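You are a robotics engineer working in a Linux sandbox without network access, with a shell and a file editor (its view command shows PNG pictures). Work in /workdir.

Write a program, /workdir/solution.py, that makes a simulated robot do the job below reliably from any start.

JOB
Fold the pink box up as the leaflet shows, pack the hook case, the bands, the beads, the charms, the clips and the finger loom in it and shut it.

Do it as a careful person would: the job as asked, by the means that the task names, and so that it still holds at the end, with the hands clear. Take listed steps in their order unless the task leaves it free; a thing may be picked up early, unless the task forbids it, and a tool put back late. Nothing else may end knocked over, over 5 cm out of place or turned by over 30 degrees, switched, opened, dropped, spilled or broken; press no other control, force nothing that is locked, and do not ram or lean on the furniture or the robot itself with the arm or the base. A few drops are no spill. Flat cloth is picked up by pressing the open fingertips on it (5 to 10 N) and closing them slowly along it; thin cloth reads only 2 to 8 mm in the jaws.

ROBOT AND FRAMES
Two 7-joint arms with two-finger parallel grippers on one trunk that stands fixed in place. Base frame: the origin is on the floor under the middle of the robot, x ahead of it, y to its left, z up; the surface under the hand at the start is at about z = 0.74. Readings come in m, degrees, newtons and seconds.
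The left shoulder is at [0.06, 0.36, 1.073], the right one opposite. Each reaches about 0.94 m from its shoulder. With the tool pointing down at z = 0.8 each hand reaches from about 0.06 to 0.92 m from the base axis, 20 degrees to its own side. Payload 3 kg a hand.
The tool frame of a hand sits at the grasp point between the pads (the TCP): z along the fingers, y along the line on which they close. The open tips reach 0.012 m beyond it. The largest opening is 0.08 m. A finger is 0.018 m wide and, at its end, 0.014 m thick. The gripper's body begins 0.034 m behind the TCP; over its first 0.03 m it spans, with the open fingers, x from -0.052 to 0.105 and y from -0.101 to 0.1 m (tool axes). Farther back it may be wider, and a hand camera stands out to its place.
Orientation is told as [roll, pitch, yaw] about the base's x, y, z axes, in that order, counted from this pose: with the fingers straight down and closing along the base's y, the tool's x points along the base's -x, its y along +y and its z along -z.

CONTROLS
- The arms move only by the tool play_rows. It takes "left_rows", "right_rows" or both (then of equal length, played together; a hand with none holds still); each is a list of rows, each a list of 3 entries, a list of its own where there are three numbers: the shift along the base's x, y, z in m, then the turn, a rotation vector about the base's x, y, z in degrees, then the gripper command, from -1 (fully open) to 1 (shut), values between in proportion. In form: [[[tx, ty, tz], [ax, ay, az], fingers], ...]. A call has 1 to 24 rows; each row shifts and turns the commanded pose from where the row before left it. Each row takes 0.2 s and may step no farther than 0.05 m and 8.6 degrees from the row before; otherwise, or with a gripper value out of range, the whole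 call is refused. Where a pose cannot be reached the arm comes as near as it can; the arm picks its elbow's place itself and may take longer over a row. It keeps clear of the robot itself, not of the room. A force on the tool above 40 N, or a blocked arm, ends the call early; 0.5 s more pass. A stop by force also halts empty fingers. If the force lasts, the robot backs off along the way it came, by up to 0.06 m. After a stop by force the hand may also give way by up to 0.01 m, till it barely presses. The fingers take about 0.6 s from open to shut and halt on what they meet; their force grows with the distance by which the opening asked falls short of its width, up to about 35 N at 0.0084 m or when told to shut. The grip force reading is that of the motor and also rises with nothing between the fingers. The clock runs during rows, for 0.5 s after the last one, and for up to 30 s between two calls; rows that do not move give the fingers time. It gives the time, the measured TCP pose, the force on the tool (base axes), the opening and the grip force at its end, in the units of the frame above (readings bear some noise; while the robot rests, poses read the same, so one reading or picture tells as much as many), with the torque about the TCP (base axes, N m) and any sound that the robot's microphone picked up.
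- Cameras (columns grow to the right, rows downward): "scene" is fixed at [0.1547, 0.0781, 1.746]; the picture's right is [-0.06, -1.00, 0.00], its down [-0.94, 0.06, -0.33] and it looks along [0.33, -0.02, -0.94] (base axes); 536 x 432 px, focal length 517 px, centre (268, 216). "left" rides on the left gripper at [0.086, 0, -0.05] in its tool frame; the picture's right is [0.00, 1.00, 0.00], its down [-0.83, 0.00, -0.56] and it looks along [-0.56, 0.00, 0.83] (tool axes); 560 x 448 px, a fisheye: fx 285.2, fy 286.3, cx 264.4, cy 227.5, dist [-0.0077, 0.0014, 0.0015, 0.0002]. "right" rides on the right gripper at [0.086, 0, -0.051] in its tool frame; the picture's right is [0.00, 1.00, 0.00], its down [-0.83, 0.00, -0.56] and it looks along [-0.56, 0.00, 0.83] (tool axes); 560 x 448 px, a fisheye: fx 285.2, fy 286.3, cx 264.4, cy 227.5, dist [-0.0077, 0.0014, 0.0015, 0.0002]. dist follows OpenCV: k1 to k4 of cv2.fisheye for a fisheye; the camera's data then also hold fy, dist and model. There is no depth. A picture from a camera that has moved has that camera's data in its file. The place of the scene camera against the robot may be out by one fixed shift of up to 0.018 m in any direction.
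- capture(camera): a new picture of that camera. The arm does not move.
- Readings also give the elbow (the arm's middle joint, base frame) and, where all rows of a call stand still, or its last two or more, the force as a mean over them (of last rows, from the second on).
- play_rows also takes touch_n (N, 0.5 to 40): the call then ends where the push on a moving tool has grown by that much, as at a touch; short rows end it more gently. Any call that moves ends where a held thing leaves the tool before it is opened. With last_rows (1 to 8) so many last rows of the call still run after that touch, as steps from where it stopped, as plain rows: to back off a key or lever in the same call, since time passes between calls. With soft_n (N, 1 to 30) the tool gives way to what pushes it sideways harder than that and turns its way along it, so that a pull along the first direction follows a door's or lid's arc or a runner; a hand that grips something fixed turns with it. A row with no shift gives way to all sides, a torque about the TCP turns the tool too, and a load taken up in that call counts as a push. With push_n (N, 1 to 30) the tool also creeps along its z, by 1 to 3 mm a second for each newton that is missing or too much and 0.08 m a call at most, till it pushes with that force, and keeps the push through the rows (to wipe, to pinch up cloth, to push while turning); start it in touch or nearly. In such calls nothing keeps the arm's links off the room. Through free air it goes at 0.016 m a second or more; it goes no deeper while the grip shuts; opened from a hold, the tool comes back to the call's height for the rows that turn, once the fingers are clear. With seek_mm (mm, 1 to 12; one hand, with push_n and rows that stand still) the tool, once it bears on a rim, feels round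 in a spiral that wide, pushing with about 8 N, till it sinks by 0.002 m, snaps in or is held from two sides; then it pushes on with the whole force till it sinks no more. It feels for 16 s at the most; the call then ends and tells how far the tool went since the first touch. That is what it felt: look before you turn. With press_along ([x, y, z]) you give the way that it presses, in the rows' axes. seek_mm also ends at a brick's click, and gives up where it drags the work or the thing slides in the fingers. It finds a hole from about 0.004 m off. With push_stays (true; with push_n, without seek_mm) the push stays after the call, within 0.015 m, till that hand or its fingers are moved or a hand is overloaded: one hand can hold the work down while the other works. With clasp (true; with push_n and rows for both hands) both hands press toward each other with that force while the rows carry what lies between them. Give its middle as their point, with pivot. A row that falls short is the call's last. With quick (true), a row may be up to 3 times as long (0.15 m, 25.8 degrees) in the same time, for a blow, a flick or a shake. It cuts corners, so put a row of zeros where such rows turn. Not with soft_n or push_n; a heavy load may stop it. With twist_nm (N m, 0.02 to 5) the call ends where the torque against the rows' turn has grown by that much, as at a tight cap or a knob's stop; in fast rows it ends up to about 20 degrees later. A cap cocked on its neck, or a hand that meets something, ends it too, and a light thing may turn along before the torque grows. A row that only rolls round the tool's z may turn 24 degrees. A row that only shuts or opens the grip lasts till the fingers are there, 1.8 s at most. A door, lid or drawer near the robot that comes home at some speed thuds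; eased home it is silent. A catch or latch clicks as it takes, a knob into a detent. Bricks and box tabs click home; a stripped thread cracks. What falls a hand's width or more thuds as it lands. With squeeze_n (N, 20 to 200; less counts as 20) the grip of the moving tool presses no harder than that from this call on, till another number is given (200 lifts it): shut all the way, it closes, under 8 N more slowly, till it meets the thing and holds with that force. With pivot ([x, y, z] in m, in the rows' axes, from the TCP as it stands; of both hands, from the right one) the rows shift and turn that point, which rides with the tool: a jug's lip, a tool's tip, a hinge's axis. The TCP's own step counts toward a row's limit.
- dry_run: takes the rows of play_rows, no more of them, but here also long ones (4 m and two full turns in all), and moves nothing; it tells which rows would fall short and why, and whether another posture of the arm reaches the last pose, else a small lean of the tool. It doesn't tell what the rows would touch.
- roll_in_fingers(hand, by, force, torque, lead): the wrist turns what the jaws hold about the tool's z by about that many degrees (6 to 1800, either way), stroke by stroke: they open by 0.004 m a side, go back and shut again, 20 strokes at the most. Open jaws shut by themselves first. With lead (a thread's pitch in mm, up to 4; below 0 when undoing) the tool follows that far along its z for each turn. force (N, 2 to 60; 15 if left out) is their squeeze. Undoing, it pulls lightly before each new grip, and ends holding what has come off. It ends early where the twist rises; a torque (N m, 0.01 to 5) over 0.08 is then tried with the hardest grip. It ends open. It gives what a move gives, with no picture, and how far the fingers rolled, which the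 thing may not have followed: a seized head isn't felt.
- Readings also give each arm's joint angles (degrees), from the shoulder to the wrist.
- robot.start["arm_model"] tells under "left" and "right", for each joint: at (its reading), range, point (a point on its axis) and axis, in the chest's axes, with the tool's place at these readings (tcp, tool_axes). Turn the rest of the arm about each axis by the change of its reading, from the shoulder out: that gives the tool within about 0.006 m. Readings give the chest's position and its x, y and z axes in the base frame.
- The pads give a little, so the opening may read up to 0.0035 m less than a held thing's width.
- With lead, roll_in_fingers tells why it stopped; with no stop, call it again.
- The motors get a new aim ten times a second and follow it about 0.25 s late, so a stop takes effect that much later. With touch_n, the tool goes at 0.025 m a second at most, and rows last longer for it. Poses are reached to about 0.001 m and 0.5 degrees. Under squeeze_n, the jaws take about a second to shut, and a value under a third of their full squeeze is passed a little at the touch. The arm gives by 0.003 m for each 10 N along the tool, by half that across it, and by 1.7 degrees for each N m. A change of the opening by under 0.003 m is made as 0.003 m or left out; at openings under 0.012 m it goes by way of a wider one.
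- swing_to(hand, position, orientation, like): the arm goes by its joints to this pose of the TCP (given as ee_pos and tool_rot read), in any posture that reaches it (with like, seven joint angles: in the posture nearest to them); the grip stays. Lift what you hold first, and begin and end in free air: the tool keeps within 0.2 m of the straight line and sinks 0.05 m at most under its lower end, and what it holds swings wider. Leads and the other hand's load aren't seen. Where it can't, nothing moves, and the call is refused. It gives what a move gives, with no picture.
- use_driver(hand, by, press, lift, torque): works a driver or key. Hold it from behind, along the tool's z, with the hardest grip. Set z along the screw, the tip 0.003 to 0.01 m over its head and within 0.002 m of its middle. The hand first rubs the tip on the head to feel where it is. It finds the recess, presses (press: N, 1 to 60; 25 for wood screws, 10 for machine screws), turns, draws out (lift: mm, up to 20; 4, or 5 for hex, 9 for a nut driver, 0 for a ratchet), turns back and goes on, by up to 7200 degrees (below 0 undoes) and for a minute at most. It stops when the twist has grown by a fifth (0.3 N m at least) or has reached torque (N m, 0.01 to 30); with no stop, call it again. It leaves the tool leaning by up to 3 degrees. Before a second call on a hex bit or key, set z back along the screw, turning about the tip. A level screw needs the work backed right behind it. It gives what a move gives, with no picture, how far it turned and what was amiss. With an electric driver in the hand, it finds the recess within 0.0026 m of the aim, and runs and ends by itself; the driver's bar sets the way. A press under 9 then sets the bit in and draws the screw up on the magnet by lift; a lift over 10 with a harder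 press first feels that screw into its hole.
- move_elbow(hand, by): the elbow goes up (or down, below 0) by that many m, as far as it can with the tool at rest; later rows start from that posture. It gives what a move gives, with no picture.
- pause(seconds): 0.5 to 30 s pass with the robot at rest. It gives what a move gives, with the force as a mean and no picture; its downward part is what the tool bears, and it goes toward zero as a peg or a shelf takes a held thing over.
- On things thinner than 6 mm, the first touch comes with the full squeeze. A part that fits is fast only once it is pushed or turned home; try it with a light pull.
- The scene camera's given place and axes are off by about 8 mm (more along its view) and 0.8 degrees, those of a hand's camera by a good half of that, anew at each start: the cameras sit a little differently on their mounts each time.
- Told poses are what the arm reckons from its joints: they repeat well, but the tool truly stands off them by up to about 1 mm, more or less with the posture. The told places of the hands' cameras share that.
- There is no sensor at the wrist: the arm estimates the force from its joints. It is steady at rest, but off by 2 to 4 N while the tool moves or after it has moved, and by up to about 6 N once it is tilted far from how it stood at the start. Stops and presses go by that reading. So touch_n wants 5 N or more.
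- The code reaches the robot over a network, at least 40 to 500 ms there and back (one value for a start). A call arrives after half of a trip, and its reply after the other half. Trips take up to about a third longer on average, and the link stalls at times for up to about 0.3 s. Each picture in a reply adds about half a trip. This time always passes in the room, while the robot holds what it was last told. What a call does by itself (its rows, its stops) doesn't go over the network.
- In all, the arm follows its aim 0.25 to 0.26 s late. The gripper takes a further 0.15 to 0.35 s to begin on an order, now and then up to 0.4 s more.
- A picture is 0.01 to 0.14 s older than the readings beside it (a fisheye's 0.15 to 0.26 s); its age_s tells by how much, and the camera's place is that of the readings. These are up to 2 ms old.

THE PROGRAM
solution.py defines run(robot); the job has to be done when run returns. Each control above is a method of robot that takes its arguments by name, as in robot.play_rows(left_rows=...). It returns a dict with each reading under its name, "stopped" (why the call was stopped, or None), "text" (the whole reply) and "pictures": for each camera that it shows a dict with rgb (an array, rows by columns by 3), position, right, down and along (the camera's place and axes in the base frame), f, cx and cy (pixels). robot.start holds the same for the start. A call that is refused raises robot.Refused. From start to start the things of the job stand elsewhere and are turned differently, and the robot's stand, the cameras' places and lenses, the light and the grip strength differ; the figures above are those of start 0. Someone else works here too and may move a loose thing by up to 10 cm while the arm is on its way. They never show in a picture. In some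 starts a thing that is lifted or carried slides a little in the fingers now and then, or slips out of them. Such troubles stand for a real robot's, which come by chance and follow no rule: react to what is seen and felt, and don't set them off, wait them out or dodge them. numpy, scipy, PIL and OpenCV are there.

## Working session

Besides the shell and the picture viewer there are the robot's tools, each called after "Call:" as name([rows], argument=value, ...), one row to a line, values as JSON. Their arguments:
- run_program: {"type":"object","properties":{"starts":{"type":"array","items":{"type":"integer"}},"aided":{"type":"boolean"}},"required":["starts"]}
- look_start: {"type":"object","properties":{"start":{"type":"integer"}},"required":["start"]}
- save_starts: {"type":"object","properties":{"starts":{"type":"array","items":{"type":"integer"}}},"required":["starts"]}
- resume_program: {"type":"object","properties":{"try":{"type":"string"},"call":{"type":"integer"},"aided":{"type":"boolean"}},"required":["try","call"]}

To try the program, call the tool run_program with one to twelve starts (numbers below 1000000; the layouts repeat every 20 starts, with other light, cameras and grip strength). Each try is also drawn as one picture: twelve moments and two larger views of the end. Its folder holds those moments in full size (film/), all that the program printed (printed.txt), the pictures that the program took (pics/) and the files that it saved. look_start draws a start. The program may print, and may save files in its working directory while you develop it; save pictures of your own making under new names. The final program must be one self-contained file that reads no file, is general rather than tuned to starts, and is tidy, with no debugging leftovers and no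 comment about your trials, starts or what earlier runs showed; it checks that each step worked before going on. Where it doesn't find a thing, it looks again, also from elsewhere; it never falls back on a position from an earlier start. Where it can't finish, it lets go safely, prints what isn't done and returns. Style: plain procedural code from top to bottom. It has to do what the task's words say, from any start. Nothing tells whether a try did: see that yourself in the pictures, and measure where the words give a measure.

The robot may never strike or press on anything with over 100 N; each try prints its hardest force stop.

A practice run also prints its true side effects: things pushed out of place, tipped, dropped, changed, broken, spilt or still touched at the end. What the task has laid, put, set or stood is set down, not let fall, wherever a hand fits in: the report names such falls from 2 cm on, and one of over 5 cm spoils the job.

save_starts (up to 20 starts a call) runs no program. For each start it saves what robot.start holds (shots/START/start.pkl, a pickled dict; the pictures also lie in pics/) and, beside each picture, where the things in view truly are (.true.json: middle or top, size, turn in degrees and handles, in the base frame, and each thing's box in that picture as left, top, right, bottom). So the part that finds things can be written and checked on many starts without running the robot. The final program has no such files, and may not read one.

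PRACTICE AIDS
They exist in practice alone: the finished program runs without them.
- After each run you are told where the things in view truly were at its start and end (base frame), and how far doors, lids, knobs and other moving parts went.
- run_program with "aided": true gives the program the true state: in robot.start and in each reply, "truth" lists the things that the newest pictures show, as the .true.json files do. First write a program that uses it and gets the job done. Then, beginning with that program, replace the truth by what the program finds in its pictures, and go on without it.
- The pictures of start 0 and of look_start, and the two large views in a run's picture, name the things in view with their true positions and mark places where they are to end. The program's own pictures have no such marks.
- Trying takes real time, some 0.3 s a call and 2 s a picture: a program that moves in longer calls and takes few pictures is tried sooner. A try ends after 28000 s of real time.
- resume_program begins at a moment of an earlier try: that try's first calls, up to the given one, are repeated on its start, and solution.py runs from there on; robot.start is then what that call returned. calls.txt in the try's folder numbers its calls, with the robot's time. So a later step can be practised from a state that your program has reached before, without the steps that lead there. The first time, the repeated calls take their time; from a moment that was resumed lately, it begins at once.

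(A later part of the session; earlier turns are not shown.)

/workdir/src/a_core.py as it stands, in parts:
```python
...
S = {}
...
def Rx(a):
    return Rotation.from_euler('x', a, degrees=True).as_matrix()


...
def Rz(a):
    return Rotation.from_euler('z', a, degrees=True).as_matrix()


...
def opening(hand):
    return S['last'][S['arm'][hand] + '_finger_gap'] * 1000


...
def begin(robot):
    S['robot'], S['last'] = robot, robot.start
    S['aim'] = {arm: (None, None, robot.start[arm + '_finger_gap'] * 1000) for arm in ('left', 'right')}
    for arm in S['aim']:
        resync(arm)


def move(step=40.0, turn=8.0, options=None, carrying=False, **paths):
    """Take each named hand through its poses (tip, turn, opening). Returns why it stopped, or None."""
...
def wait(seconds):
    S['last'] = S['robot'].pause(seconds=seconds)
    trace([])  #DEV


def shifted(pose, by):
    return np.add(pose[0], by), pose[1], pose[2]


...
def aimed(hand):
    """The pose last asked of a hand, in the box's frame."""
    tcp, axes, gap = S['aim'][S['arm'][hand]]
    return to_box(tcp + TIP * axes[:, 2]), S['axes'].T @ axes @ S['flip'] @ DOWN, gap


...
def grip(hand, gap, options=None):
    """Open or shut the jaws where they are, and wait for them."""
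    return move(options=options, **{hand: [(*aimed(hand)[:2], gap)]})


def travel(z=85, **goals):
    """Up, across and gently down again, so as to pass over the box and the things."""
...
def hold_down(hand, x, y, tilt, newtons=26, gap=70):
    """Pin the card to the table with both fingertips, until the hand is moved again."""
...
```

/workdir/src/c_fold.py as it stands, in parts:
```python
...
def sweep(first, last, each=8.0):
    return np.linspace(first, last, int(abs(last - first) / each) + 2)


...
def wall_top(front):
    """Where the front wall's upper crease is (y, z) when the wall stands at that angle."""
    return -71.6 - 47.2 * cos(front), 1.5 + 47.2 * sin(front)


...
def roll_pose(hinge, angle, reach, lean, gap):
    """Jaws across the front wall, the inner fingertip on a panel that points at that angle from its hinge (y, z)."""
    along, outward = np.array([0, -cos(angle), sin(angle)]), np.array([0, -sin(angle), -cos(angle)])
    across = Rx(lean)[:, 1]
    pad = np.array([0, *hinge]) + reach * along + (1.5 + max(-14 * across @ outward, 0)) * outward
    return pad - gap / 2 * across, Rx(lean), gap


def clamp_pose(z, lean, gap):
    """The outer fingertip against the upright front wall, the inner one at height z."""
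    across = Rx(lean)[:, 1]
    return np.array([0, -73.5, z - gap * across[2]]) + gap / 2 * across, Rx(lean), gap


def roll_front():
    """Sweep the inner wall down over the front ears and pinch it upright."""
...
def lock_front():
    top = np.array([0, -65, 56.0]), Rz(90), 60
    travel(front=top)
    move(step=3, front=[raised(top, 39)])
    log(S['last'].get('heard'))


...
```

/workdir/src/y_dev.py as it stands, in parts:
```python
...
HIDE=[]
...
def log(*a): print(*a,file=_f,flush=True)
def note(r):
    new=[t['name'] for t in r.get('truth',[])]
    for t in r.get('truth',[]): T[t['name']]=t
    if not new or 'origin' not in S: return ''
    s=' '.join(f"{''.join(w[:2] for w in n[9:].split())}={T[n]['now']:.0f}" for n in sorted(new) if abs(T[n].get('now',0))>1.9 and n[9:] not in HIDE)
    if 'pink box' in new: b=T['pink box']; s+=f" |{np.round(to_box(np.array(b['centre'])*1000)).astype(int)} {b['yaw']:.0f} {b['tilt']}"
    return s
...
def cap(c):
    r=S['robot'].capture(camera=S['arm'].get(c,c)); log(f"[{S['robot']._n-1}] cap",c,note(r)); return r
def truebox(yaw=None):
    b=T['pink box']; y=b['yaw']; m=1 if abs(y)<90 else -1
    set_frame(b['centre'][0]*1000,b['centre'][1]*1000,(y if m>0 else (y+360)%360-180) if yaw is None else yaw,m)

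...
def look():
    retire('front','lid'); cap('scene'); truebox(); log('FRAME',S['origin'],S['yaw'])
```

```bash
cd /workdir; cat src/c_fold.py
```

```text
# ---------------------------------------------------------------- folding

FAR_SIDE = dict(at=(81.4, 0), way=0, width=47.2, hand='front', roll=0)
NEAR_SIDE = dict(at=(-81.4, 0), way=180, width=47.2, hand='lid', roll=180)
FAR_WING = dict(at=(77.2, 200), way=0, width=35.3, hand='front', roll=0)
NEAR_WING = dict(at=(-77.2, 200), way=180, width=35.3, hand='lid', roll=180)
FRONT = dict(at=(0, -71.6), way=-90, width=98.4, hand='front', roll=180)
FLAP = dict(at=(0, 251.6), way=90, width=38.4, hand='lid', roll=180)
STRIDE = 20.0


def panel_pose(panel, contact, corner, tilt):
    """The pose that brings a point of the fingers to a point given from the panel's crease (x outward)."""
    way = Rz(panel['way'])
    tip = np.array([*panel['at'], 1.5]) + way @ (np.asarray(contact) - tilt @ np.asarray(corner))
    return tip, way @ tilt @ Rz(panel['roll']), STRIDE


def edge_pose(panel, angle, lean, roll, yaw, finger, depth, squeeze):
    """One finger's outer corner on the upper rim of the panel's edge, depth mm above the finger's end."""
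    across = finger * (STRIDE / 2 + 14)
    contact = Ry(-angle) @ [panel['width'] - squeeze, across, 1.5]
    return panel_pose(panel, contact, [-9, across, depth], Ry(lean) @ Rx(roll) @ Rz(yaw))


def push_pose(panel, angle, lean, depth=9.0, squeeze=0.0):
    """Both fingers against the outside of the panel when it stands at that angle."""
    if angle + lean < 90:
        contact, corner = [panel['width'] - squeeze, 0, -1.5], [-9, 0, depth]
    else:
        contact, corner = [panel['width'] - depth, 0, -1.5 - 18 * max(sin(angle + lean - 180), 0)], [-9, 0, 0]
    return panel_pose(panel, Ry(-angle) @ contact, corner, Ry(lean))


def sweep(first, last, each=8.0):
    return np.linspace(first, last, int(abs(last - first) / each) + 2)


def catch_edge(panel):
    """Get the fingers below a flat panel's edge: one drags the edge up, the other steps down beside it."""
    hand, out = panel['hand'], Rz(panel['way'])[:, 0]
    up = np.degrees(7.0 / panel['width'])
    lean = -max(up, 6)
    start = edge_pose(panel, 0, -5, -1, 6, 1, 4, -5)
    travel(**{hand: shifted(start, [0, 0, 7])})
    move(step=2.5, **{hand: [start]})
    free, squeeze = force(hand) @ out, 7.0
    for _ in range(4):
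        move(step=3, **{hand: [edge_pose(panel, 0, -5, -1, 6, 1, 4, squeeze)]})
        push = force(hand) @ out - free
        if push > 10:
            break
        squeeze += (13 - push) / 2
    lift = 0.0
    for _ in range(3):
        move(step=2, turn=3, **{hand: [shifted(edge_pose(panel, up, lean, -1, 6, 1, 4, squeeze), [0, 0, lift])]})
        off = where(hand)[0] - edge_pose(panel, up, lean, -1, 6, 1, 4, 0)[0]
        push = force(hand) @ out - free
        if push < 2.5:
            return None
        if push > 9 and off[2] > -0.5:
            break
        squeeze += max(12 - push, 0) / 2
        lift += max(0.7 - off[2], 0)
    found = dict(panel, at=tuple(panel['at'] + (off @ out) * out[:2]))
    squeeze += off @ out
    roll = np.degrees((5.3 + off[2]) / (STRIDE + 28))
    steps = [edge_pose(found, up, lean, roll, 6, 1, 4, squeeze), edge_pose(found, up, lean, roll, 0, 1, 4, squeeze),
             edge_pose(found, up, lean, roll, -6, -1, 10.1 + off[2], squeeze),
             edge_pose(found, up * 1.6, 0, 0, -6, -1, 10.1 + off[2], squeeze), push_pose(found, up * 2.4, 5, 7, squeeze)]
    move(step=2.5, turn=4, **{hand: [shifted(pose, [0, 0, lift]) for pose in steps]})
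    return found if force(hand) @ out - free > 4 else None


def raise_edge(panel, angle, lean):
    """Bring a flat panel up to that angle, the hand leaning out more as it goes. Notes where the card has slid."""
    hand = panel['hand']
    for _ in range(4):
        found = catch_edge(panel)
        if found:
            first = np.degrees(21 / panel['width'])
            move(step=7, **{hand: [push_pose(found, a, np.interp(a, [30, 100], [5, lean]), 7, 3)
                                   for a in sweep(first, angle)]})
            return found
        move(step=6, **{hand: [shifted(aimed(hand), Rz(panel['way']) @ [20, 0, 0])]})
    raise Trouble('a panel would not come up from the table')


def ease_off(panels, angle, leans):
    """Let the panels spring back under the fingers."""
    back = sweep(angle, 0.45 * angle, 14)
    move(step=14, **{p['hand']: [push_pose(p, a, lean, 9, -3) for a in back] + [push_pose(p, back[-1], lean, 9, -14)]
                     for p, lean in zip(panels, leans)})


def share(far, near):
    """Give the far one of two panels to the hand whose shoulder is nearer to it."""
    hand = 'lid' if S['mirror'] * to_world([0, far['at'][1], 0])[1] > 0 else 'front'
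    return dict(far, hand=hand), dict(near, hand=other(hand))


def start_pair(far, near, angle):
    """Bend two opposite panels up in turn, while the other hand pins the card between them."""
    y = far['at'][1]
    hold_down(near['hand'], -55, y, Ry(-25))
    raise_edge(far, angle, 24)
    ease_off([far], angle, [24])
    travel(**{far['hand']: (np.array([90.0, y, 85]), Ry(24), 70), near['hand']: (np.array([-150.0, y, 85]), Ry(-5), STRIDE)})
    hold_down(far['hand'], 35, y, Ry(22))
    raise_edge(near, angle, 15)
    ease_off([near], angle, [15])


def squeeze_pair(far, near, angle):
    """Bend both panels well past upright, each hand backing the other."""
    travel(**{p['hand']: push_pose(p, 45, 0, 9, -10) for p in (far, near)})
    move(step=7, **{p['hand']: [push_pose(p, a, np.interp(a, [75, 120], [0, lean])) for a in sweep(45, angle)]
                    for p, lean in ((far, 30), (near, 16))})
    wait(8)
    ease_off([far, near], angle, [30, 16])


def straighten_sides():
    sides = FAR_SIDE, NEAR_SIDE
    travel(**{p['hand']: push_pose(p, 70, 12, 9, -8) for p in sides})
    move(step=6, **{p['hand']: [push_pose(p, a, 12) for a in (72, 83, 95, 95)] + [push_pose(p, 72, 12)] for p in sides})


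def ear_pose(side, end, angle, reach=41.0, gap=30.0):
    """The outer fingertip low against the outside of an ear that is folded in by that angle."""
    along = np.array([-side * sin(angle), end * cos(angle), 0])
    outward = np.array([side * cos(angle), end * sin(angle), 0])
    clear = 1.5 + np.abs(outward) @ [7, 9, 0]
    finger = np.array([side * 84.0, end * 68.4, np.interp(angle, [0, 90], [9, 16])]) + reach * along + clear * outward
    tilt = Ry(side * np.interp(angle, [70, 120, 160], [11, 0, -9]))
    return finger - tilt @ [side * (gap / 2 + 7), 0, 0], tilt @ Rz(-end * 90), gap


def fold_ears(end, angle):
    """Fold the two ears at the front (end -1) or the back (end 1) while the other hand pins the card."""
    hand = 'front' if end < 0 else 'lid'
    hold_down(other(hand), 0, -end * 150, Rx(end * 10) @ Rz(end * 90), 22)
    for side in (1, -1):
        travel(**{hand: ear_pose(side, end, -20)})
        move(step=12, **{hand: [ear_pose(side, end, a) for a in sweep(-20, angle, 12)]})
        wait(2.5)
        move(step=16, **{hand: [ear_pose(side, end, a) for a in sweep(angle, 0.4 * angle, 18)]})


def wall_top(front):
    """Where the front wall's upper crease is (y, z) when the wall stands at that angle."""
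    return -71.6 - 47.2 * cos(front), 1.5 + 47.2 * sin(front)


def over_pose(found, front, total, lean):
    """Both fingers on the inner wall, a little above the wall's top."""
    y, z = wall_top(front)
    rest = dict(found, at=(0, y + found['at'][1] + 71.6), width=51.2)
    return shifted(push_pose(rest, total, lean, 20), [0, 0, z - 1.5])


def raise_front():
    """Raise the front wall and bend its top over the ears."""
    hold_down('lid', 0, 30, Rx(-8) @ Rz(-90), 24, 40)
    found = raise_edge(FRONT, 80, 12)
    move(step=7, front=[over_pose(found, 78, 78, 15)])
    move(step=7, front=[over_pose(found, np.interp(a, [78, 110], [78, 90]), a, np.interp(a, [78, 130, 165], [15, 25, 15]))
                        for a in sweep(85, 166)])
    wait(2)
    move(step=12, front=[over_pose(found, *at, 20) for at in ((78, 140), (66, 116), (54, 92), (42, 75))])


def crease_flat(panel, lean):
    """Bend a panel right over onto the lid, so that it comes to rest a little past upright."""
    found = raise_edge(panel, 100, lean)
    hand = panel['hand']
    flat = panel_pose(found, [-20, 0, 7], [9, 0, 0], Ry(lean))
    move(step=7, **{hand: [push_pose(found, a, lean, 7, 3) for a in sweep(100, 140)] + [shifted(flat, [0, 0, 5]), flat]})
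    wait(2.5)
    move(step=10, **{hand: [shifted(flat, [0, 0, 8])] + [push_pose(found, a, lean, 7) for a in sweep(135, 80, 14)]})


def roll_pose(hinge, angle, reach, lean, gap):
    """Jaws across the front wall, the inner fingertip on a panel that points at that angle from its hinge (y, z)."""
    along, outward = np.array([0, -cos(angle), sin(angle)]), np.array([0, -sin(angle), -cos(angle)])
    across = Rx(lean)[:, 1]
    pad = np.array([0, *hinge]) + reach * along + (1.5 + max(-14 * across @ outward, 0)) * outward
    return pad - gap / 2 * across, Rx(lean), gap


def clamp_pose(z, lean, gap):
    """The outer fingertip against the upright front wall, the inner one at height z."""
    across = Rx(lean)[:, 1]
    return np.array([0, -73.5, z - gap * across[2]]) + gap / 2 * across, Rx(lean), gap


def roll_front():
    """Sweep the inner wall down over the front ears and pinch it upright."""
    over = [roll_pose(wall_top(np.interp(a, [80, 165], [46, 90])), a, np.interp(a, [150, 178], [35, 36]), 30, 43) for a in sweep(80, 172)]
    travel(front=shifted(over[0], [0, -10, 0]), z=110)
    move(step=7, front=over)
    move(step=2.5, turn=3, front=[clamp_pose(z, lean, 43) for z, lean in ((47, 27), (42, 22), (34, 11), (28, 5))])
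    move(step=1.5, front=[clamp_pose(*c) for c in ((26, 3, 39), (25, 2, 34), (23, 0, 29), (21, 0, 24), (19, 0, 19), (19, 0, 14), (19, 0, 10))])
    grip('front', 0)
    log(opening('front'))
    grip('front', 30)


def lock_front():
    top = np.array([0, -65, 56.0]), Rz(90), 60
    travel(front=top)
    move(step=3, front=[raised(top, 39)])
    log(S['last'].get('heard'))


def slide_tray(shift):
    grip_pose = np.array([0, -68.0, 33]), np.eye(3), 34
    travel(front=grip_pose)
    grip('front', 0, dict(squeeze_n=20))
    move(step=20, front=[shifted(aimed('front'), shift)])
    grip('front', 34)
```

```bash
cd /workdir; cat src/e_pack.py src/f_shut.py src/y_dev.py; cat dev/mk.sh dev/last.sh dev/l.sh; cat dev/util.py dev/mont.py
```

```text
# ---------------------------------------------------------------- packing

def carry(hand, thing, spot, yaw, offset=0.0):
    x, y, turn, width = thing
    grip = np.array([x, y, 6.0]) + Rz(turn) @ [offset, 0, 0]
    travel(**{hand: (grip, Rz(turn), min(width + 24, 80))})
    move(options=dict(squeeze_n=25), **{hand: [(grip, Rz(turn), 0)]})
    log(opening(hand))
    goal = np.array([*spot, 9.3]) + Rz(yaw) @ [offset, 0, 0]
    travel(z=75, **{hand: (goal, Rz(yaw), 0)})
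    free = opening(hand) + 7
    move(**{hand: [(goal, Rz(yaw), free)]})
    move(step=15, **{hand: [raised((goal, Rz(yaw), free), 34)]})


def nudge(hand, x, y0, y1):
    high = np.array([x, y0 + 42, 34.0]), np.eye(3), 0
    grip(hand, 0)
    move(step=14, **{hand: [high]})
    move(step=7, **{hand: [raised(high, 9)]})
    move(step=6, **{hand: [(np.array([x, y1 + 35.5, 9]), np.eye(3), 0), (np.array([x, y1 + 40, 9]), np.eye(3), 0)]})


# ---------------------------------------------------------------- shutting

def lid_pose(total, lean, depth, squeeze=0.0, share=0.6):
    """Both fingers behind the lid when it and the back wall together are folded by that angle."""
    back = min(90, share * total)
    lid = dict(at=(0, 71.6 + 46.8 * cos(back)), way=90, width=134.7, roll=180)
    tip, tilt, _ = push_pose(lid, total, lean, depth, squeeze)
    return tip + [0, 0, 46.8 * sin(back)], tilt, 50


def flap_grip(total, gap, share):
    """Jaws across the flap when the lid and the back wall together are folded by that angle."""
    crease = np.array([0, 71.6, 1.5]) + Rx(share * total) @ [0, 46.8, 0] + Rx(total) @ [0, 133.2, 0]
    return crease + Rx(total) @ [0, 0, 16], Rx(0.75 * total), gap


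np.set_printoptions(precision=1,suppress=True,linewidth=200)
_f=open('log.txt','w'); T={}; _g=open('joints.txt','w')
HIDE=[]
TRAY=['front wall','inner wall','wall top','left side','right side','left front ear','right front ear']
def log(*a): print(*a,file=_f,flush=True)
def note(r):
    new=[t['name'] for t in r.get('truth',[])]
    for t in r.get('truth',[]): T[t['name']]=t
    if not new or 'origin' not in S: return ''
    s=' '.join(f"{''.join(w[:2] for w in n[9:].split())}={T[n]['now']:.0f}" for n in sorted(new) if abs(T[n].get('now',0))>1.9 and n[9:] not in HIDE)
    if 'pink box' in new: b=T['pink box']; s+=f" |{np.round(to_box(np.array(b['centre'])*1000)).astype(int)} {b['yaw']:.0f} {b['tilt']}"
    return s
def trace(hs):
    r=S['last']; s=''
    import json; print(json.dumps({k:v for k,v in r.items() if k.startswith(('left','right','time'))}|{'n':S['robot']._n-1},default=lambda a:a.tolist()),file=_g,flush=True)
    for h in hs: s+=f" {h[0]}{where(h)[0]} F{np.round(force(h)).astype(int)} g{opening(h):.0f}"
    extra=[l[:160] for l in r['text'].split('\n') if not l.startswith(('left_','right_','chest','time','left joints','right joints','stops so far'))]
    import sys
    fr=sys._getframe(1); names=[]
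    while fr and fr.f_code.co_name!='run': 
        if fr.f_code.co_name not in ('move','<dictcomp>','<listcomp>'): names.append(fr.f_code.co_name)
        fr=fr.f_back
    log(f"[{S['robot']._n-1}] {names[0] if names else ''}{s}",extra or '',note(r))
def cap(c):
    r=S['robot'].capture(camera=S['arm'].get(c,c)); log(f"[{S['robot']._n-1}] cap",c,note(r)); return r
def truebox(yaw=None):
    b=T['pink box']; y=b['yaw']; m=1 if abs(y)<90 else -1
    set_frame(b['centre'][0]*1000,b['centre'][1]*1000,(y if m>0 else (y+360)%360-180) if yaw is None else yaw,m)

T0={'bands':dict(centre=[.43,.358,.75],yaw=0),'beads':dict(centre=[.73,.337,.75],yaw=0),'charms':dict(centre=[.5,.336,.75],yaw=0),'clips':dict(centre=[.497,-.255,.748],yaw=0),'hook':dict(centre=[.468,-.328,.748],yaw=177),'loom':dict(centre=[.58,-.271,.751],yaw=-18)}
def th(n,w):
    t=T0[n]; p=to_box(np.array(t['centre'])*1000); return p[0],p[1],(t['yaw']-S['yaw']+90)%180-90 if w<30 else 0,w

def look():
    retire('front','lid'); cap('scene'); truebox(); log('FRAME',S['origin'],S['yaw'])
#!/bin/bash
cd /workdir; cat src/[a-x]_*.py src/y_dev.py - > solution.py
#!/bin/bash
d=${1:-$(ls -d /workdir/runs/* | sort -V | tail -1)}; echo $d
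grep -v -P "^\[[0-9]+\] (travel|wait) [^']*$" $d/log.txt | sed -E 's/\[ +/[/g; s/ +/ /g; s/\. / /g; s/\.\]/]/g' | cut -c1-250; ls $d/pics | grep png | grep -v 000_ | tr '\n' ' '
#!/bin/bash
/workdir/dev/last.sh $2 | sed -E "s/ ($1)=-?[0-9]+//g"
import numpy as np, json, cv2
from PIL import Image
def load(path):
    c=json.load(open(path+'.json')); c={k:(np.array(v) if isinstance(v,list) else v) for k,v in c.items()}
    c['rgb']=np.array(Image.open(path+'.png').convert('RGB')); return c
def project(c,P):
    d=np.asarray(P,float)-c['position']
    x,y,z=d@c['right'],d@c['down'],d@c['along']
    if c.get('model')=='fisheye':
        r=np.hypot(x,y)+1e-12; th=np.arctan2(r,z); k=c['dist']
        td=th*(1+k[0]*th**2+k[1]*th**4+k[2]*th**6+k[3]*th**8)
        return np.stack([c['f']*td*x/r+c['cx'],c['fy']*td*y/r+c['cy']],-1)
    return np.stack([c['f']*x/z+c['cx'],c['f']*y/z+c['cy']],-1)
def rectify(c,o,yaw,xr,yr,res,z):
    a=np.radians(yaw); ex=np.array([np.cos(a),np.sin(a),0]); ey=np.array([-np.sin(a),np.cos(a),0])
    X,Y=np.meshgrid(np.arange(xr[1],xr[0],-res),np.arange(yr[1],yr[0],-res),indexing='ij')
    P=np.array([o[0],o[1],z])+X[...,None]*ex+Y[...,None]*ey
    uv=project(c,P).astype(np.float32)
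    return cv2.remap(c['rgb'],uv[...,0],uv[...,1],cv2.INTER_CUBIC)
import sys,glob
from PIL import Image
import numpy as np
d=sys.argv[1]; pat=sys.argv[2]; crop=[int(v) for v in sys.argv[3].split(',')] if len(sys.argv)>3 else None; sc=float(sys.argv[4]) if len(sys.argv)>4 else 1; cols=int(sys.argv[5]) if len(sys.argv)>5 else 3
fs=[f for f in sorted(glob.glob(f'{d}/{pat}.png')) if '/000_' not in f]
ims=[Image.open(f).convert('RGB') for f in fs]
if crop: ims=[i.crop(crop) for i in ims]
ims=[i.resize((int(i.width*sc),int(i.height*sc)),Image.LANCZOS) for i in ims]
w=max(i.width for i in ims);h=max(i.height for i in ims); cols=min(cols,len(ims)); rows=-(-len(ims)//cols)
o=Image.new('RGB',(w*cols,h*rows))
for k,i in enumerate(ims): o.paste(i,(k%cols*w,k//cols*h))
o.save('/workdir/view/m.png'); print([f.split('/')[-1] for f in fs])
```

View /workdir/start0/pics/000_scene.png

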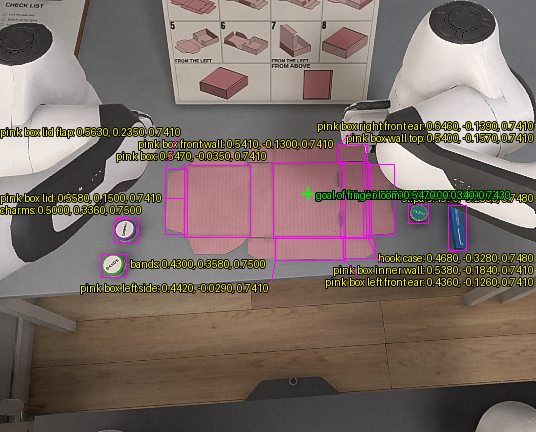

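```bash
cd /workdir; tail -20 solution.py; dev/last.sh runs/048_start0; dev/last.sh runs/047_start0; ls runs/048_start0 runs/048_start0/film
```

```text
def look():
    retire('front','lid'); cap('scene'); truebox(); log('FRAME',S['origin'],S['yaw'])
def run(robot):
    begin(robot); note(robot.start); truebox()
    for a in ('left','right'): S['aim'][a]=S['aim'][a][:2]+(0,)
    hold_down('lid',0,165,Rx(-8)@Rz(-90),24)
    roll_front(); lock_front(); look()
    if T['pink box front wall']['now']<85: return
    HIDE.extend(TRAY)
    for n,x in (('charms',49),('bands',-49),('beads',0)):
        carry('lid',th(n,43),(x,-5),0)
        nudge('lid',x,-5,-33)
    retire('lid')
    carry('front',th('loom',26),(37,19),0,-10)
    carry('front',th('clips',36),(-39,16),35)
    carry('front',th('hook',20),(8,49),0,-12)
    slide_tray([0,-80,0]); look()
    hold_down('front',-55,200,Ry(-25)); crease_flat(dict(FAR_WING,hand='lid'),24); look()
    hold_down('front',35,200,Ry(22)); crease_flat(NEAR_WING,18); look()
    hold_down('front',0,145,Rx(18)@Rz(90),28); crease_flat(FLAP,28); look()
runs/048_start0
[3] hold_down l[0.7 165.5 4.1] F[-2 3 14] g70 lebaea=94 ribaea=92 risi=84 |[0 0 1] -3 0
[4] hold_down l[0.8 165.4 4 ] F[-5 5 24] g70 lebaea=94 ribaea=92 risi=84 |[0 0 1] -3 0
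[7] roll_front f[0.3 -56.6 47.2] F[0 -7 5] g42 frwa=91 inwa=16 lefrea=99 rifrea=99 wato=60 |[0 0 1] -3 0
[8] roll_front f[-0.3 -51.8 28.3] F[1 -3 3] g43 frwa=91 inwa=55 lefrea=94 rifrea=94 wato=66 |[0 0 1] -3 0
[9] roll_front f[-0.1 -67.9 21.6] F[3 -2 5] g12 frwa=90 inwa=104 lefrea=90 rifrea=90 wato=70 |[0 0 1] -3 0
[10] grip f[-0.3 -68.7 21.5] F[2 -4 5] g9 frwa=90 inwa=112 lefrea=90 rifrea=90 wato=68 |[1 0 1] -3 0
8.9
[11] grip f[-0.9 -68.2 22.4] F[0 1 0] g30 frwa=88 inwa=96 lefrea=89 rifrea=89 wato=62 |[1 0 2] -3 0
[14] lock_front f[-0.5 -62.5 49.8] F[-2 0 25] g60 frwa=49 inwa=83 lefrea=89 rifrea=89 wato=41 |[1 0 1] -3 0
None
[16] cap scene frwa=49 inwa=62 lefrea=84 rifrea=85 wato=39 |[0 -3 2] -3 0
FRAME [550 -37 740] -3.0
121_scene.png 140_scene.png runs/047_start0
[0.6 -54.2 35 ]
[1] f[0.1 -53.6 32.1] F[2 -5 2] g42 frwa=91 inwa=38 lefrea=95 rifrea=95 wato=72 |[0 0 1] -3 0
[0 -53.8 32.8] 1.5
[2] f[0.2 -53.1 31.2] F[2 -2 5] g42 frwa=91 inwa=38 lefrea=95 rifrea=95 wato=74 |[0 0 1] -3 0
[0 -53.4 31.9] 1.9
[3] f[-0.2 -53.1 29.9] F[2 -4 5] g42 frwa=91 inwa=38 lefrea=94 rifrea=94 wato=77 |[0 0 1] -3 0
[0 -53.1 30.9] 1.5
[4] f[-0.2 -52.6 28.7] F[3 -4 3] g42 frwa=90 inwa=37 lefrea=94 rifrea=94 wato=81 |[0 0 1] -3 0
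[0 -52.9 30 ] 1.8
[5] f[-0.5 -52.7 26.3] F[2 -3 3] g42 frwa=91 inwa=36 lefrea=94 rifrea=94 wato=85 |[0 0 1] -3 0
[0 -52.7 28.1] 1.4
[6] f[-0.9 -52.7 24.5] F[1 -3 3] g42 frwa=91 inwa=36 lefrea=94 rifrea=94 wato=88 |[0 0 1] -3 0
[0 -52.6 26.2] 1.4
[7] f[-1 -54.3 23.3] F[1 -2 3] g39 frwa=89 inwa=36 lefrea=91 rifrea=91 wato=93 |[0 0 1] -3 0
[0 -54 25] 2.0
[8] f[-0.8 -55.7 23.2] F[-2 -3 2] g36 frwa=90 inwa=35 lefrea=90 rifrea=90 wato=96 |[0 0 1] -3 0
[0 -55.5 25.1] 2.6
[9] f[-0.8 -57 23.1] F[-2 -2 2] g33 frwa=90 inwa=38 lefrea=90 rifrea=90 wato=97 |[0 0 1] -3 0
[0 -57 25.1] 3.9
[10] f[-1 -58.4 22.9] F[2 -2 1] g30 frwa=90 inwa=41 lefrea=90 rifrea=90 wato=97 |[0 0 1] -3 0
[0 -58.5 25.2] 3.7
[11] cap front frwa=90 inwa=41 lefrea=90 rifrea=90 wato=97 |[0 0 1] -3 0
143_right.png runs/048_start0:
calls.txt
film
film.png
joints.txt
log.txt
pics
printed.txt
solution.py

runs/048_start0/film:
00_127s.png
01_135s.png
02_154s.png
03_163s.png
04_173s.png
05_194s.png
06_208s.png
07_222s.png
08_234s.png
09_247s.png
10_263s.png
11_263s.png
```

```bash
cd /workdir; dev/mk.sh <<'E'
def run(robot):
    begin(robot); note(robot.start); truebox()
    for a in ('left','right'): S['aim'][a]=S['aim'][a][:2]+(0,)
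    HIDE.extend(['left back ear','right back ear'])
    hold_down('lid',0,165,Rx(-8)@Rz(-90),24)
    over = [roll_pose(wall_top(np.interp(a, [80, 165], [46, 90])), a, np.interp(a, [100, 160], [35, 24]), 30, 43) for a in sweep(80, 160)]
    travel(front=shifted(over[0], [0, -10, 0]), z=110)
    move(step=7, front=over); cap('lid')
    for a,r,l in ((168,24,30),(176,26,30),(184,29,30),(192,32,28)):
        move(step=2.5, front=[roll_pose(wall_top(90), a, r, l, 43)]); cap('lid')
    for z,l,g in ((36,14,40),(31,8,39),(26,3,37),(22,0,33),(18,0,28),(14,0,21),(11,0,14)):
        move(step=2.5, turn=3, front=[clamp_pose(z,l,g)]); cap('lid')
    grip('front',0); cap('lid')
    grip('front',30); cap('lid')
    lock_front(); look()
E
cat runs/046_start0/calls.txt | sed -n 88,92p
```

```text
88 218.0 s play_rows
89 221.9 s play_rows
90 222.2 s capture
91 225.9 s play_rows
92 227.2 s play_rows
```

Call:
resume_program(try="046_start0", call=90, aided=true)

```text
start 0: the program ran to its end; ended at 276 s after 40 calls; force stops 0; side effects: none; picture: runs/049_start0/film.png
truly, at the start (base frame, m): pink box middle [0.547, -0.035, 0.741], turned -3.0 degrees; hook case middle [0.468, -0.328, 0.748], turned 177.0 degrees; pink box inside top [0.547, -0.034, 0.743], turned -3.0 degrees; bands middle [0.43, 0.358, 0.75], turned -51.0 degrees; beads middle [0.73, 0.337, 0.75], turned 147.0 degrees; charms middle [0.5, 0.336, 0.75], turned 171.0 degrees; clips middle [0.497, -0.255, 0.748], turned -115.0 degrees; finger loom middle [0.58, -0.271, 0.751], turned -18.0 degrees; pink box wall top middle [0.54, -0.157, 0.741], turned to -0.0 degrees (shut 90.0, open 0.0); pink box inner wall middle [0.538, -0.184, 0.741], turned to 0.0 degrees (shut 90.0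, open 0.0); pink box front wall middle [0.541, -0.13, 0.741], turned to -0.0 degrees (shut 90.0, open 0.0); pink box lid flap middle [0.563, 0.235, 0.741], turned to 0.0 degrees (shut 90.0, open 0.0); pink box left front ear middle [0.436, -0.126, 0.741], turned to -0.0 degrees (shut 90.0, open 0.0); pink box right front ear middle [0.646, -0.139, 0.741], turned to -0.0 degrees (shut 90.0, open 0.0); pink box lid middle [0.558, 0.15, 0.741], turned to 0.0 degrees (shut 90.0, open 0.0); pink box left side middle [0.442, -0.029, 0.741], turned to -0.0 degrees (shut 90.0, open 0.0)
truly, at the end (base frame, m): pink box middle [0.55, -0.043, 0.742], turned -3.0 degrees; hook case middle [0.468, -0.328, 0.748], turned 177.0 degrees; pink box inside top [0.55, -0.041, 0.743], turned -3.0 degrees; bands middle [0.43, 0.358, 0.75], turned -51.0 degrees; beads middle [0.73, 0.337, 0.75], turned 147.0 degrees; charms middle [0.5, 0.336, 0.75], turned 171.0 degrees; clips middle [0.497, -0.255, 0.748], turned -115.0 degrees; finger loom middle [0.58, -0.271, 0.751], turned -18.0 degrees; pink box wall top middle [0.544, -0.145, 0.78], turned to 57.6 degrees (shut 90.0, open 0.0); pink box inner wall middle [0.545, -0.124, 0.796], turned to 41.1 degrees (shut 90.0, open 0.0); pink box front wall middle [0.545, -0.13, 0.759], turned to 48.1 degrees (shut 90.0, open 0.0); pink box lid flap middle [0.565, 0.228, 0.742], turned to 0.1 degrees (shut 90.0, open 0.0); pink box left front ear middle [0.492, -0.111, 0.766], turned to 84.4 degrees (shut 90.0, open 0.0); pink box lid middle [0.56, 0.142, 0.741], turned to 0.1 degrees (shut 90.0, open 0.0); pink box left side middle [0.467, -0.038, 0.765], turned to 87.1 degrees (shut 90.0, open 0.0); pink box left lid wing middle [0.465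, 0.15, 0.742], turned to 0.2 degrees (shut 90.0, open 0.0)
truly, parts that move: pink box wall top turns from 90 (shut) to 0 (open) degrees: -0 at the start, -0 to 98.5 on the way, 57.6 at the end; pink box inner wall turns from 90 (shut) to 0 (open) degrees: 0 at the start, 0 to 71.8 on the way, 41.1 at the end; pink box front wall turns from 90 (shut) to 0 (open) degrees: -0 at the start, -0 to 90.9 on the way, 48.1 at the end; pink box lid flap turns from 90 (shut) to 0 (open) degrees: 0 at the start, 0 to 0.1 on the way, 0.1 at the end; pink box left front ear turns from 90 (shut) to 0 (open) degrees: -0 at the start, -0 to 98.2 on the way, 84.4 at the end; pink box right front ear turns from 90 (shut) to 0 (open) degrees: -0 at the start, -0 to 98.3 on the way, 85.1 at the end; pink box lid turns from 90 (shut) to 0 (open) degrees: 0 at the start, -0.1 to 0.1 on the way, 0.1 at the end; pink box left side turns from 90 (shut) to 0 (open) degrees: -0 at the start, -0 to 87.1 on the way, 87.1 at the end
```

```bash
cd /workdir; dev/last.sh
```

```text
/workdir/runs/049_start0
[3] hold_down l[0.7 165.4 4.3] F[-2 3 15] g70 risi=84 |[0 0 1] -3 0
[4] hold_down l[0.8 165.4 4.2] F[-5 5 24] g70 risi=84 |[0 0 1] -3 0
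[7] f[0.4 -70.3 49 ] F[1 -1 5] g43 frwa=85 inwa=8 lefrea=91 rifrea=91 wato=64 |[0 0 1] -3 0
[8] cap lid frwa=85 inwa=8 lefrea=91 rifrea=91 wato=64 |[0 0 1] -3 0
[9] f[0.4 -66.9 46.3] F[1 -2 5] g43 frwa=88 inwa=10 lefrea=95 rifrea=95 wato=66 |[0 0 1] -3 0
[10] cap lid frwa=88 inwa=10 lefrea=95 rifrea=95 wato=66 |[0 0 1] -3 0
[11] f[0.4 -64.2 43.5] F[2 -2 4] g43 frwa=90 inwa=10 lefrea=97 rifrea=98 wato=70 |[0 0 1] -3 0
[12] cap lid frwa=90 inwa=10 lefrea=97 rifrea=98 wato=70 |[0 0 1] -3 0
[13] f[0.5 -62.5 40.2] F[1 -6 6] g42 frwa=91 inwa=13 lefrea=98 rifrea=98 wato=75 |[0 0 1] -3 0
[14] cap lid frwa=91 inwa=13 lefrea=98 rifrea=98 wato=75 |[0 0 1] -3 0
[15] f[1.1 -60.4 37.1] F[1 -6 7] g43 frwa=91 inwa=15 lefrea=98 rifrea=98 wato=80 |[0 0 1] -3 0
[16] cap lid frwa=91 inwa=15 lefrea=98 rifrea=98 wato=81 |[0 0 1] -3 0
[17] f[0.8 -54 32.7] F[1 -2 2] g40 frwa=91 inwa=12 lefrea=94 rifrea=93 wato=97 |[0 0 1] -3 0
[18] cap lid frwa=91 inwa=12 lefrea=93 rifrea=93 wato=97 |[0 0 1] -3 0
[19] f[0.8 -54.1 30.6] F[2 0 5] g40 frwa=91 inwa=16 lefrea=92 rifrea=92 wato=98 |[0 0 1] -3 0
[20] cap lid frwa=91 inwa=16 lefrea=92 rifrea=92 wato=98 |[0 0 1] -3 0
[21] f[0.8 -54.9 27.6] F[3 0 4] g37 frwa=91 inwa=25 lefrea=91 rifrea=91 wato=98 |[0 0 1] -3 0
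[22] cap lid frwa=91 inwa=25 lefrea=91 rifrea=91 wato=98 |[0 0 1] -3 0
[23] f[0.8 -57.1 25.2] F[2 -2 3] g33 ['stopped in row 2 (right hand): the held thing left the tool; the commanded pose is now the measured one'] frwa=90 inwa=35 lefrea=90 rifrea=90 wato=98 |[0 0 2] -3 0
[24] f[0.7 -57.2 23 ] F[3 0 7] g33 frwa=90 inwa=37 lefrea=90 rifrea=90 wato=98 |[0 0 1] -3 0
[25] cap lid frwa=90 inwa=37 lefrea=90 rifrea=90 wato=98 |[0 0 1] -3 0
[26] f[0.8 -59.2 19.3] F[1 0 6] g28 frwa=90 inwa=47 lefrea=90 rifrea=90 wato=98 |[0 0 1] -3 0
[27] cap lid frwa=90 inwa=47 lefrea=90 rifrea=90 wato=98 |[0 0 1] -3 0
[28] f[0.7 -61 17.3] F[1 2 8] g22 frwa=90 inwa=58 lefrea=90 rifrea=90 wato=98 |[0 1 1] -3 0
[29] cap lid frwa=90 inwa=58 lefrea=90 rifrea=90 wato=98 |[0 1 1] -3 0
[30] f[0.6 -62.8 17.3] F[0 6 14] g20 frwa=89 inwa=65 lefrea=90 rifrea=90 wato=95 |[0 1 1] -3 0
[31] cap lid frwa=89 inwa=65 lefrea=90 rifrea=90 wato=95 |[0 1 1] -3 0
[32] grip f[0.6 -63.4 17.4] F[-1 4 14] g19 frwa=89 inwa=72 lefrea=90 rifrea=90 wato=90 |[0 1 1] -3 0
[33] cap lid frwa=89 inwa=72 lefrea=90 rifrea=90 wato=90 |[0 1 1] -3 0
[34] grip f[0.8 -63.5 18.6] F[0 2 1] g30 frwa=88 inwa=71 lefrea=90 rifrea=89 wato=82 |[1 1 1] -3 0
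[35] cap lid frwa=88 inwa=71 lefrea=90 rifrea=89 wato=82 |[1 1 1] -3 0
[38] lock_front f[-0.1 -62.6 50.3] F[-2 -2 27] g60 frwa=48 inwa=67 lefrea=90 rifrea=91 wato=57 |[0 -6 1] -3 0
None
[40] cap scene frwa=48 inwa=41 lefrea=84 lesi=87 wato=58 |[0 -9 2] -3 0
FRAME [550 -43 740] -3.0
122_scene.png 131_left.png 133_left.png 135_left.png 137_left.png 139_left.png 142_left.png 144_left.png 146_left.png 149_left.png 151_left.png 153_left.png 155_left.png 158_left.png 160_left.png 166_scene.png 
```

```bash
cd /workdir; dev/last.sh runs/036_start0 | tail -32; sed -n '/^def roll_front/,/^def lock/p' runs/036_start0/solution.py; sed -n '/^def run/,$p' runs/036_start0/solution.py | head -30; grep -n -E "^(10[5-9]|11[0-9]|12[0-9]) " runs/049_start0/calls.txt | tr '\n' ';'
```

```text
runs/036_start0
dict_keys(['stopped', 'text', 'time', 'left_ee_pos', 'left_tool_rot', 'left_wrist_force', 'left_mean force', 'left_wrist_torque', 'left_finger_gap', 'left_gripper_force', 'left_joint angles', 'left_elbow', 'right_ee_pos', 'right_tool_rot', 'right_wri
[2] f[0.6 -65.7 50.5] F[0 1 3] g60 frwa=90 inwa=100 lefrea=90 rifrea=90 wato=79 |[0 0 2] -3 0
['stopped', 'text', 'time', 'chest position', 'chest axes', 'truth', 'pictures']
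[3] f[0.6 -65.6 50.1] F[0 0 7] g60 ['heard: click, click'] frwa=90 inwa=98 lefrea=90 rifrea=90 wato=81 |[0 0 2] -3 0
['stopped', 'text', 'time', 'chest position', 'chest axes', 'heard', 'truth', 'pictures']
[4] f[0.6 -65.5 50 ] F[-1 0 10] g60 frwa=90 inwa=98 lefrea=90 rifrea=90 wato=81 |[0 0 2] -3 0
['stopped', 'text', 'time', 'chest position', 'chest axes', 'truth', 'pictures']
[5] f[0.7 -65.1 49.6] F[-1 0 14] g60 frwa=90 inwa=98 lefrea=90 rifrea=90 wato=81 |[0 0 2] -3 0
['stopped', 'text', 'time', 'chest position', 'chest axes', 'truth', 'pictures']
[6] f[0.6 -65 49.1] F[-1 0 18] g60 frwa=90 inwa=93 lefrea=90 rifrea=90 wato=86 |[0 0 2] -3 0
['stopped', 'text', 'time', 'chest position', 'chest axes', 'truth', 'pictures']
[7] f[0.5 -64.6 49 ] F[-2 0 22] g60 frwa=90 inwa=92 lefrea=91 rifrea=91 wato=88 |[0 0 1] -3 0
['stopped', 'text', 'time', 'chest position', 'chest axes', 'truth', 'pictures']
[8] f[0.6 -64.5 48.8] F[-3 -2 26] g60 frwa=91 inwa=90 lefrea=91 rifrea=91 wato=89 |[0 0 1] -3 0
['stopped', 'text', 'time', 'chest position', 'chest axes', 'truth', 'pictures']
[9] cap front frwa=91 inwa=90 lefrea=91 rifrea=91 wato=89 |[1 0 1] -3 0
[10] f[0.6 -65.4 70 ] F[0 -1 -2] g60 frwa=89 inwa=90 lefrea=90 rifrea=90 wato=89 |[1 0 2] -3 0
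[11] cap front frwa=89 inwa=90 lefrea=90 rifrea=90 wato=89 |[1 0 2] -3 0
[12] f[1 -21.5 70.4] F[1 -1 -1] g60 frwa=89 inwa=90 lefrea=90 rifrea=90 wato=89 |[1 0 2] -3 0
[13] cap front frwa=89 inwa=90 lefrea=90 rifrea=90 wato=89 |[1 0 2] -3 0
144_right.png 146_right.png 148_right.png def run(robot):
    begin(robot); note(robot.start); set_frame(553,-36,-3.2,1)
    S['aim']['left']=S['aim']['left'][:2]+(70,)
    log(robot.start.keys())
    p=(np.array([0,-65,56.]),Rz(90),60)
    travel(front=p)
    for z in (50,48,46,44,42,40,38):
        if move(step=2, front=[raised(p,z)]): break
        log([k for k in S['last'] if not k.startswith(('left','right'))])
    cap('front')
    move(step=4, front=[raised(p,70)])
    cap('front')
    move(front=[(np.array([0,-20,70.]),Rx(-10)@Rz(-30),60)])
    cap('front')
105:105 245.2 s play_rows;106:106 245.5 s capture;107:107 247.4 s play_rows;108:108 247.7 s capture;109:109 249.0 s play_rows;110:110 249.2 s capture;111:111 251.1 s play_rows;112:112 251.3 s capture;113:113 253.1 s play_rows;114:114 254.3 s play_rows;115:115 254.5 s capture;116:116 255.8 s play_rows;117:117 256.1 s capture;118:118 257.6 s play_rows;119:119 258.0 s capture;120:120 259.9 s play_rows;121:121 260.1 s capture;122:122 261.7 s play_rows;123:123 261.9 s capture;124:124 264.3 s play_rows;125:125 264.6 s capture;126:126 268.5 s play_rows;127:127 269.9 s play_rows;128:128 271.8 s play_rows;129:129 275.8 s play_rows;
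```

```bash
cd /workdir; python dev/mont.py runs/049_start0/pics '15[3-8]_left' 130,100,430,300 1.6 3
```

```text
['153_left.png', '155_left.png', '158_left.png']
```

View /workdir/view/m.png

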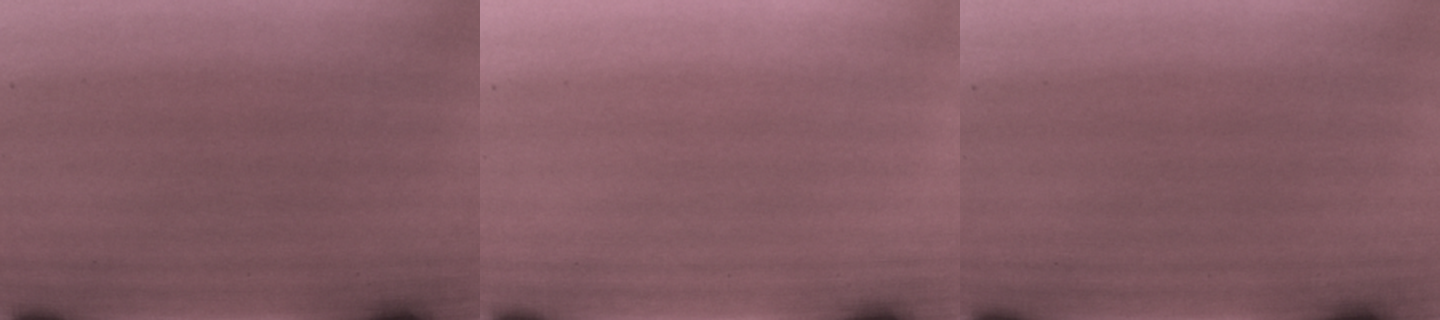

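```bash
cd /workdir; python - <<'E'
import re
s=open('src/c_fold.py').read()
a=s.index('def roll_front'); b=s.index('def lock_front')
s=s[:a]+'''def roll_front():
    """Sweep the inner wall down over the front ears, pressing close to its crease, and pinch it upright."""
    over = [roll_pose(wall_top(np.interp(a, [80, 165], [46, 90])), a, np.interp(a, [100, 160], [35, 24]), 30, 43)
            for a in sweep(80, 160)]
    travel(front=shifted(over[0], [0, -10, 0]), z=110)
    move(step=7, front=over)
    move(step=2, turn=2, front=[roll_pose(wall_top(90), *at, 43) for at in ((168, 24, 30), (176, 26, 30), (184, 29, 30), (192, 32, 28))]
         + [clamp_pose(36, 14, 40), clamp_pose(31, 8, 39)])
    wait(2)
    move(step=1.5, front=[clamp_pose(*at) for at in ((26, 3, 37), (23, 0, 33), (21, 0, 28), (21, 0, 23), (22, 0, 18), (22, 0, 13))])
    grip('front', 0, dict(squeeze_n=20))
    log(opening('front'))
    move(step=2, front=[shifted(aimed('front'), [0, 0, -8])])
    grip('front', 30)


'''+s[b:]
open('src/c_fold.py','w').write(s)
E
dev/mk.sh <<'E'
def run(robot):
    begin(robot); note(robot.start); truebox()
    for a in ('left','right'): S['aim'][a]=S['aim'][a][:2]+(0,)
    HIDE.extend(['left back ear','right back ear'])
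    hold_down('lid',0,165,Rx(-8)@Rz(-90),24)
    roll_front()
    lock_front(); look()
E
```

```text
(no output)
```

Call:
resume_program(try="046_start0", call=90, aided=true)

```text
start 0: the program ran to its end; ended at 268 s after 18 calls; force stops 0; side effects: none; picture: runs/050_start0/film.png
truly, at the start (base frame, m): pink box middle [0.547, -0.035, 0.741], turned -3.0 degrees; hook case middle [0.468, -0.328, 0.748], turned 177.0 degrees; pink box inside top [0.547, -0.034, 0.743], turned -3.0 degrees; bands middle [0.43, 0.358, 0.75], turned -51.0 degrees; beads middle [0.73, 0.337, 0.75], turned 147.0 degrees; charms middle [0.5, 0.336, 0.75], turned 171.0 degrees; clips middle [0.497, -0.255, 0.748], turned -115.0 degrees; finger loom middle [0.58, -0.271, 0.751], turned -18.0 degrees; pink box wall top middle [0.54, -0.157, 0.741], turned to -0.0 degrees (shut 90.0, open 0.0); pink box inner wall middle [0.538, -0.184, 0.741], turned to 0.0 degrees (shut 90.0, open 0.0); pink box front wall middle [0.541, -0.13, 0.741], turned to -0.0 degrees (shut 90.0, open 0.0); pink box lid flap middle [0.563, 0.235, 0.741], turned to 0.0 degrees (shut 90.0, open 0.0); pink box left front ear middle [0.436, -0.126, 0.741], turned to -0.0 degrees (shut 90.0, open 0.0); pink box right front ear middle [0.646, -0.139, 0.741], turned to -0.0 degrees (shut 90.0, open 0.0); pink box lid middle [0.558, 0.15, 0.741], turned to 0.0 degrees (shut 90.0, open 0.0); pink box left side middle [0.442, -0.029, 0.741], turned to -0.0 degrees (shut 90.0, open 0.0)
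truly, at the end (base frame, m): pink box middle [0.55, -0.037, 0.742], turned -3.0 degrees; hook case middle [0.468, -0.328, 0.748], turned 177.0 degrees; pink box inside top [0.55, -0.035, 0.743], turned -3.0 degrees; bands middle [0.43, 0.358, 0.75], turned -51.0 degrees; beads middle [0.73, 0.337, 0.75], turned 147.0 degrees; charms middle [0.5, 0.336, 0.75], turned 171.0 degrees; clips middle [0.497, -0.255, 0.748], turned -115.0 degrees; finger loom middle [0.58, -0.271, 0.751], turned -18.0 degrees; pink box wall top middle [0.545, -0.139, 0.78], turned to 56.6 degrees (shut 90.0, open 0.0); pink box inner wall middle [0.546, -0.119, 0.796], turned to 41.9 degrees (shut 90.0, open 0.0); pink box lid flap middle [0.564, 0.234, 0.742], turned to 0.1 degrees (shut 90.0, open 0.0); pink box front wall middle [0.546, -0.124, 0.759], turned to 47.9 degrees (shut 90.0, open 0.0); pink box left front ear middle [0.493, -0.105, 0.766], turned to 84.4 degrees (shut 90.0, open 0.0); pink box right front ear middle [0.601, -0.11, 0.767], turned to 85.0 degrees (shut 90.0, open 0.0); pink box lid middle [0.56, 0.148, 0.741], turned to 0.1 degrees (shut 90.0, open 0.0); pink box left lid wing middle [0.465, 0.156, 0.742], turned to 0.2 degrees (shut 90.0, open 0.0)
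truly, parts that move: pink box wall top turns from 90 (shut) to 0 (open) degrees: -0 at the start, -0 to 98 on the way, 56.6 at the end; pink box inner wall turns from 90 (shut) to 0 (open) degrees: 0 at the start, 0 to 71.5 on the way, 41.9 at the end; pink box front wall turns from 90 (shut) to 0 (open) degrees: -0 at the start, -0 to 90.6 on the way, 47.9 at the end; pink box lid flap turns from 90 (shut) to 0 (open) degrees: 0 at the start, 0 to 0.1 on the way, 0.1 at the end; pink box left front ear turns from 90 (shut) to 0 (open) degrees: -0 at the start, -0 to 93.3 on the way, 84.4 at the end; pink box right front ear turns from 90 (shut) to 0 (open) degrees: -0 at the start, -0 to 93.2 on the way, 85 at the end; pink box lid turns from 90 (shut) to 0 (open) degrees: 0 at the start, -0.1 to 0.1 on the way, 0.1 at the end; pink box left side turns from 90 (shut) to 0 (open) degrees: -0 at the start, -0 to -0 on the way, -0 at the end
```

```bash
cd /workdir; dev/last.sh
```

```text
/workdir/runs/050_start0
[3] hold_down l[0.7 165.5 4.1] F[-2 3 14] g70 risi=84 |[0 0 1] -3 0
[4] hold_down l[0.8 165.4 4 ] F[-5 5 24] g70 risi=84 |[0 0 1] -3 0
[7] roll_front f[0.3 -70.3 49.3] F[1 -1 5] g43 frwa=85 inwa=8 lefrea=91 rifrea=91 wato=64 |[0 0 1] -3 0
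[8] roll_front f[-0 -53.6 29.9] F[0 -1 6] g40 frwa=91 inwa=18 lefrea=93 rifrea=93 wato=98 |[0 0 1] -3 0
[10] roll_front f[-0.1 -65.2 22.4] F[4 2 2] g18 frwa=89 inwa=69 lefrea=90 rifrea=90 wato=92 |[0 0 1] -3 0
[11] grip f[-0.1 -65.3 22.4] F[4 2 2] g18 frwa=89 inwa=69 lefrea=90 rifrea=90 wato=92 |[0 0 1] -3 0
18.1
[12] roll_front f[-0.1 -64.9 22.4] F[0 -4 23] g18 frwa=89 inwa=72 lefrea=90 rifrea=90 wato=90 |[0 0 1] -3 0
[13] grip f[-1 -64.5 23.3] F[-1 1 1] g30 frwa=88 inwa=68 lefrea=89 rifrea=89 wato=82 |[0 0 2] -3 0
[16] lock_front f[-0.4 -61.9 50.2] F[-4 -2 28] g59 frwa=48 inwa=67 lefrea=90 rifrea=91 wato=57 |[0 0 1] -3 0
None
[18] cap scene frwa=48 inwa=42 lefrea=84 rifrea=85 wato=57 |[0 -3 2] -3 0
FRAME [550 -37 740] -3.0
122_scene.png 143_scene.png 
```

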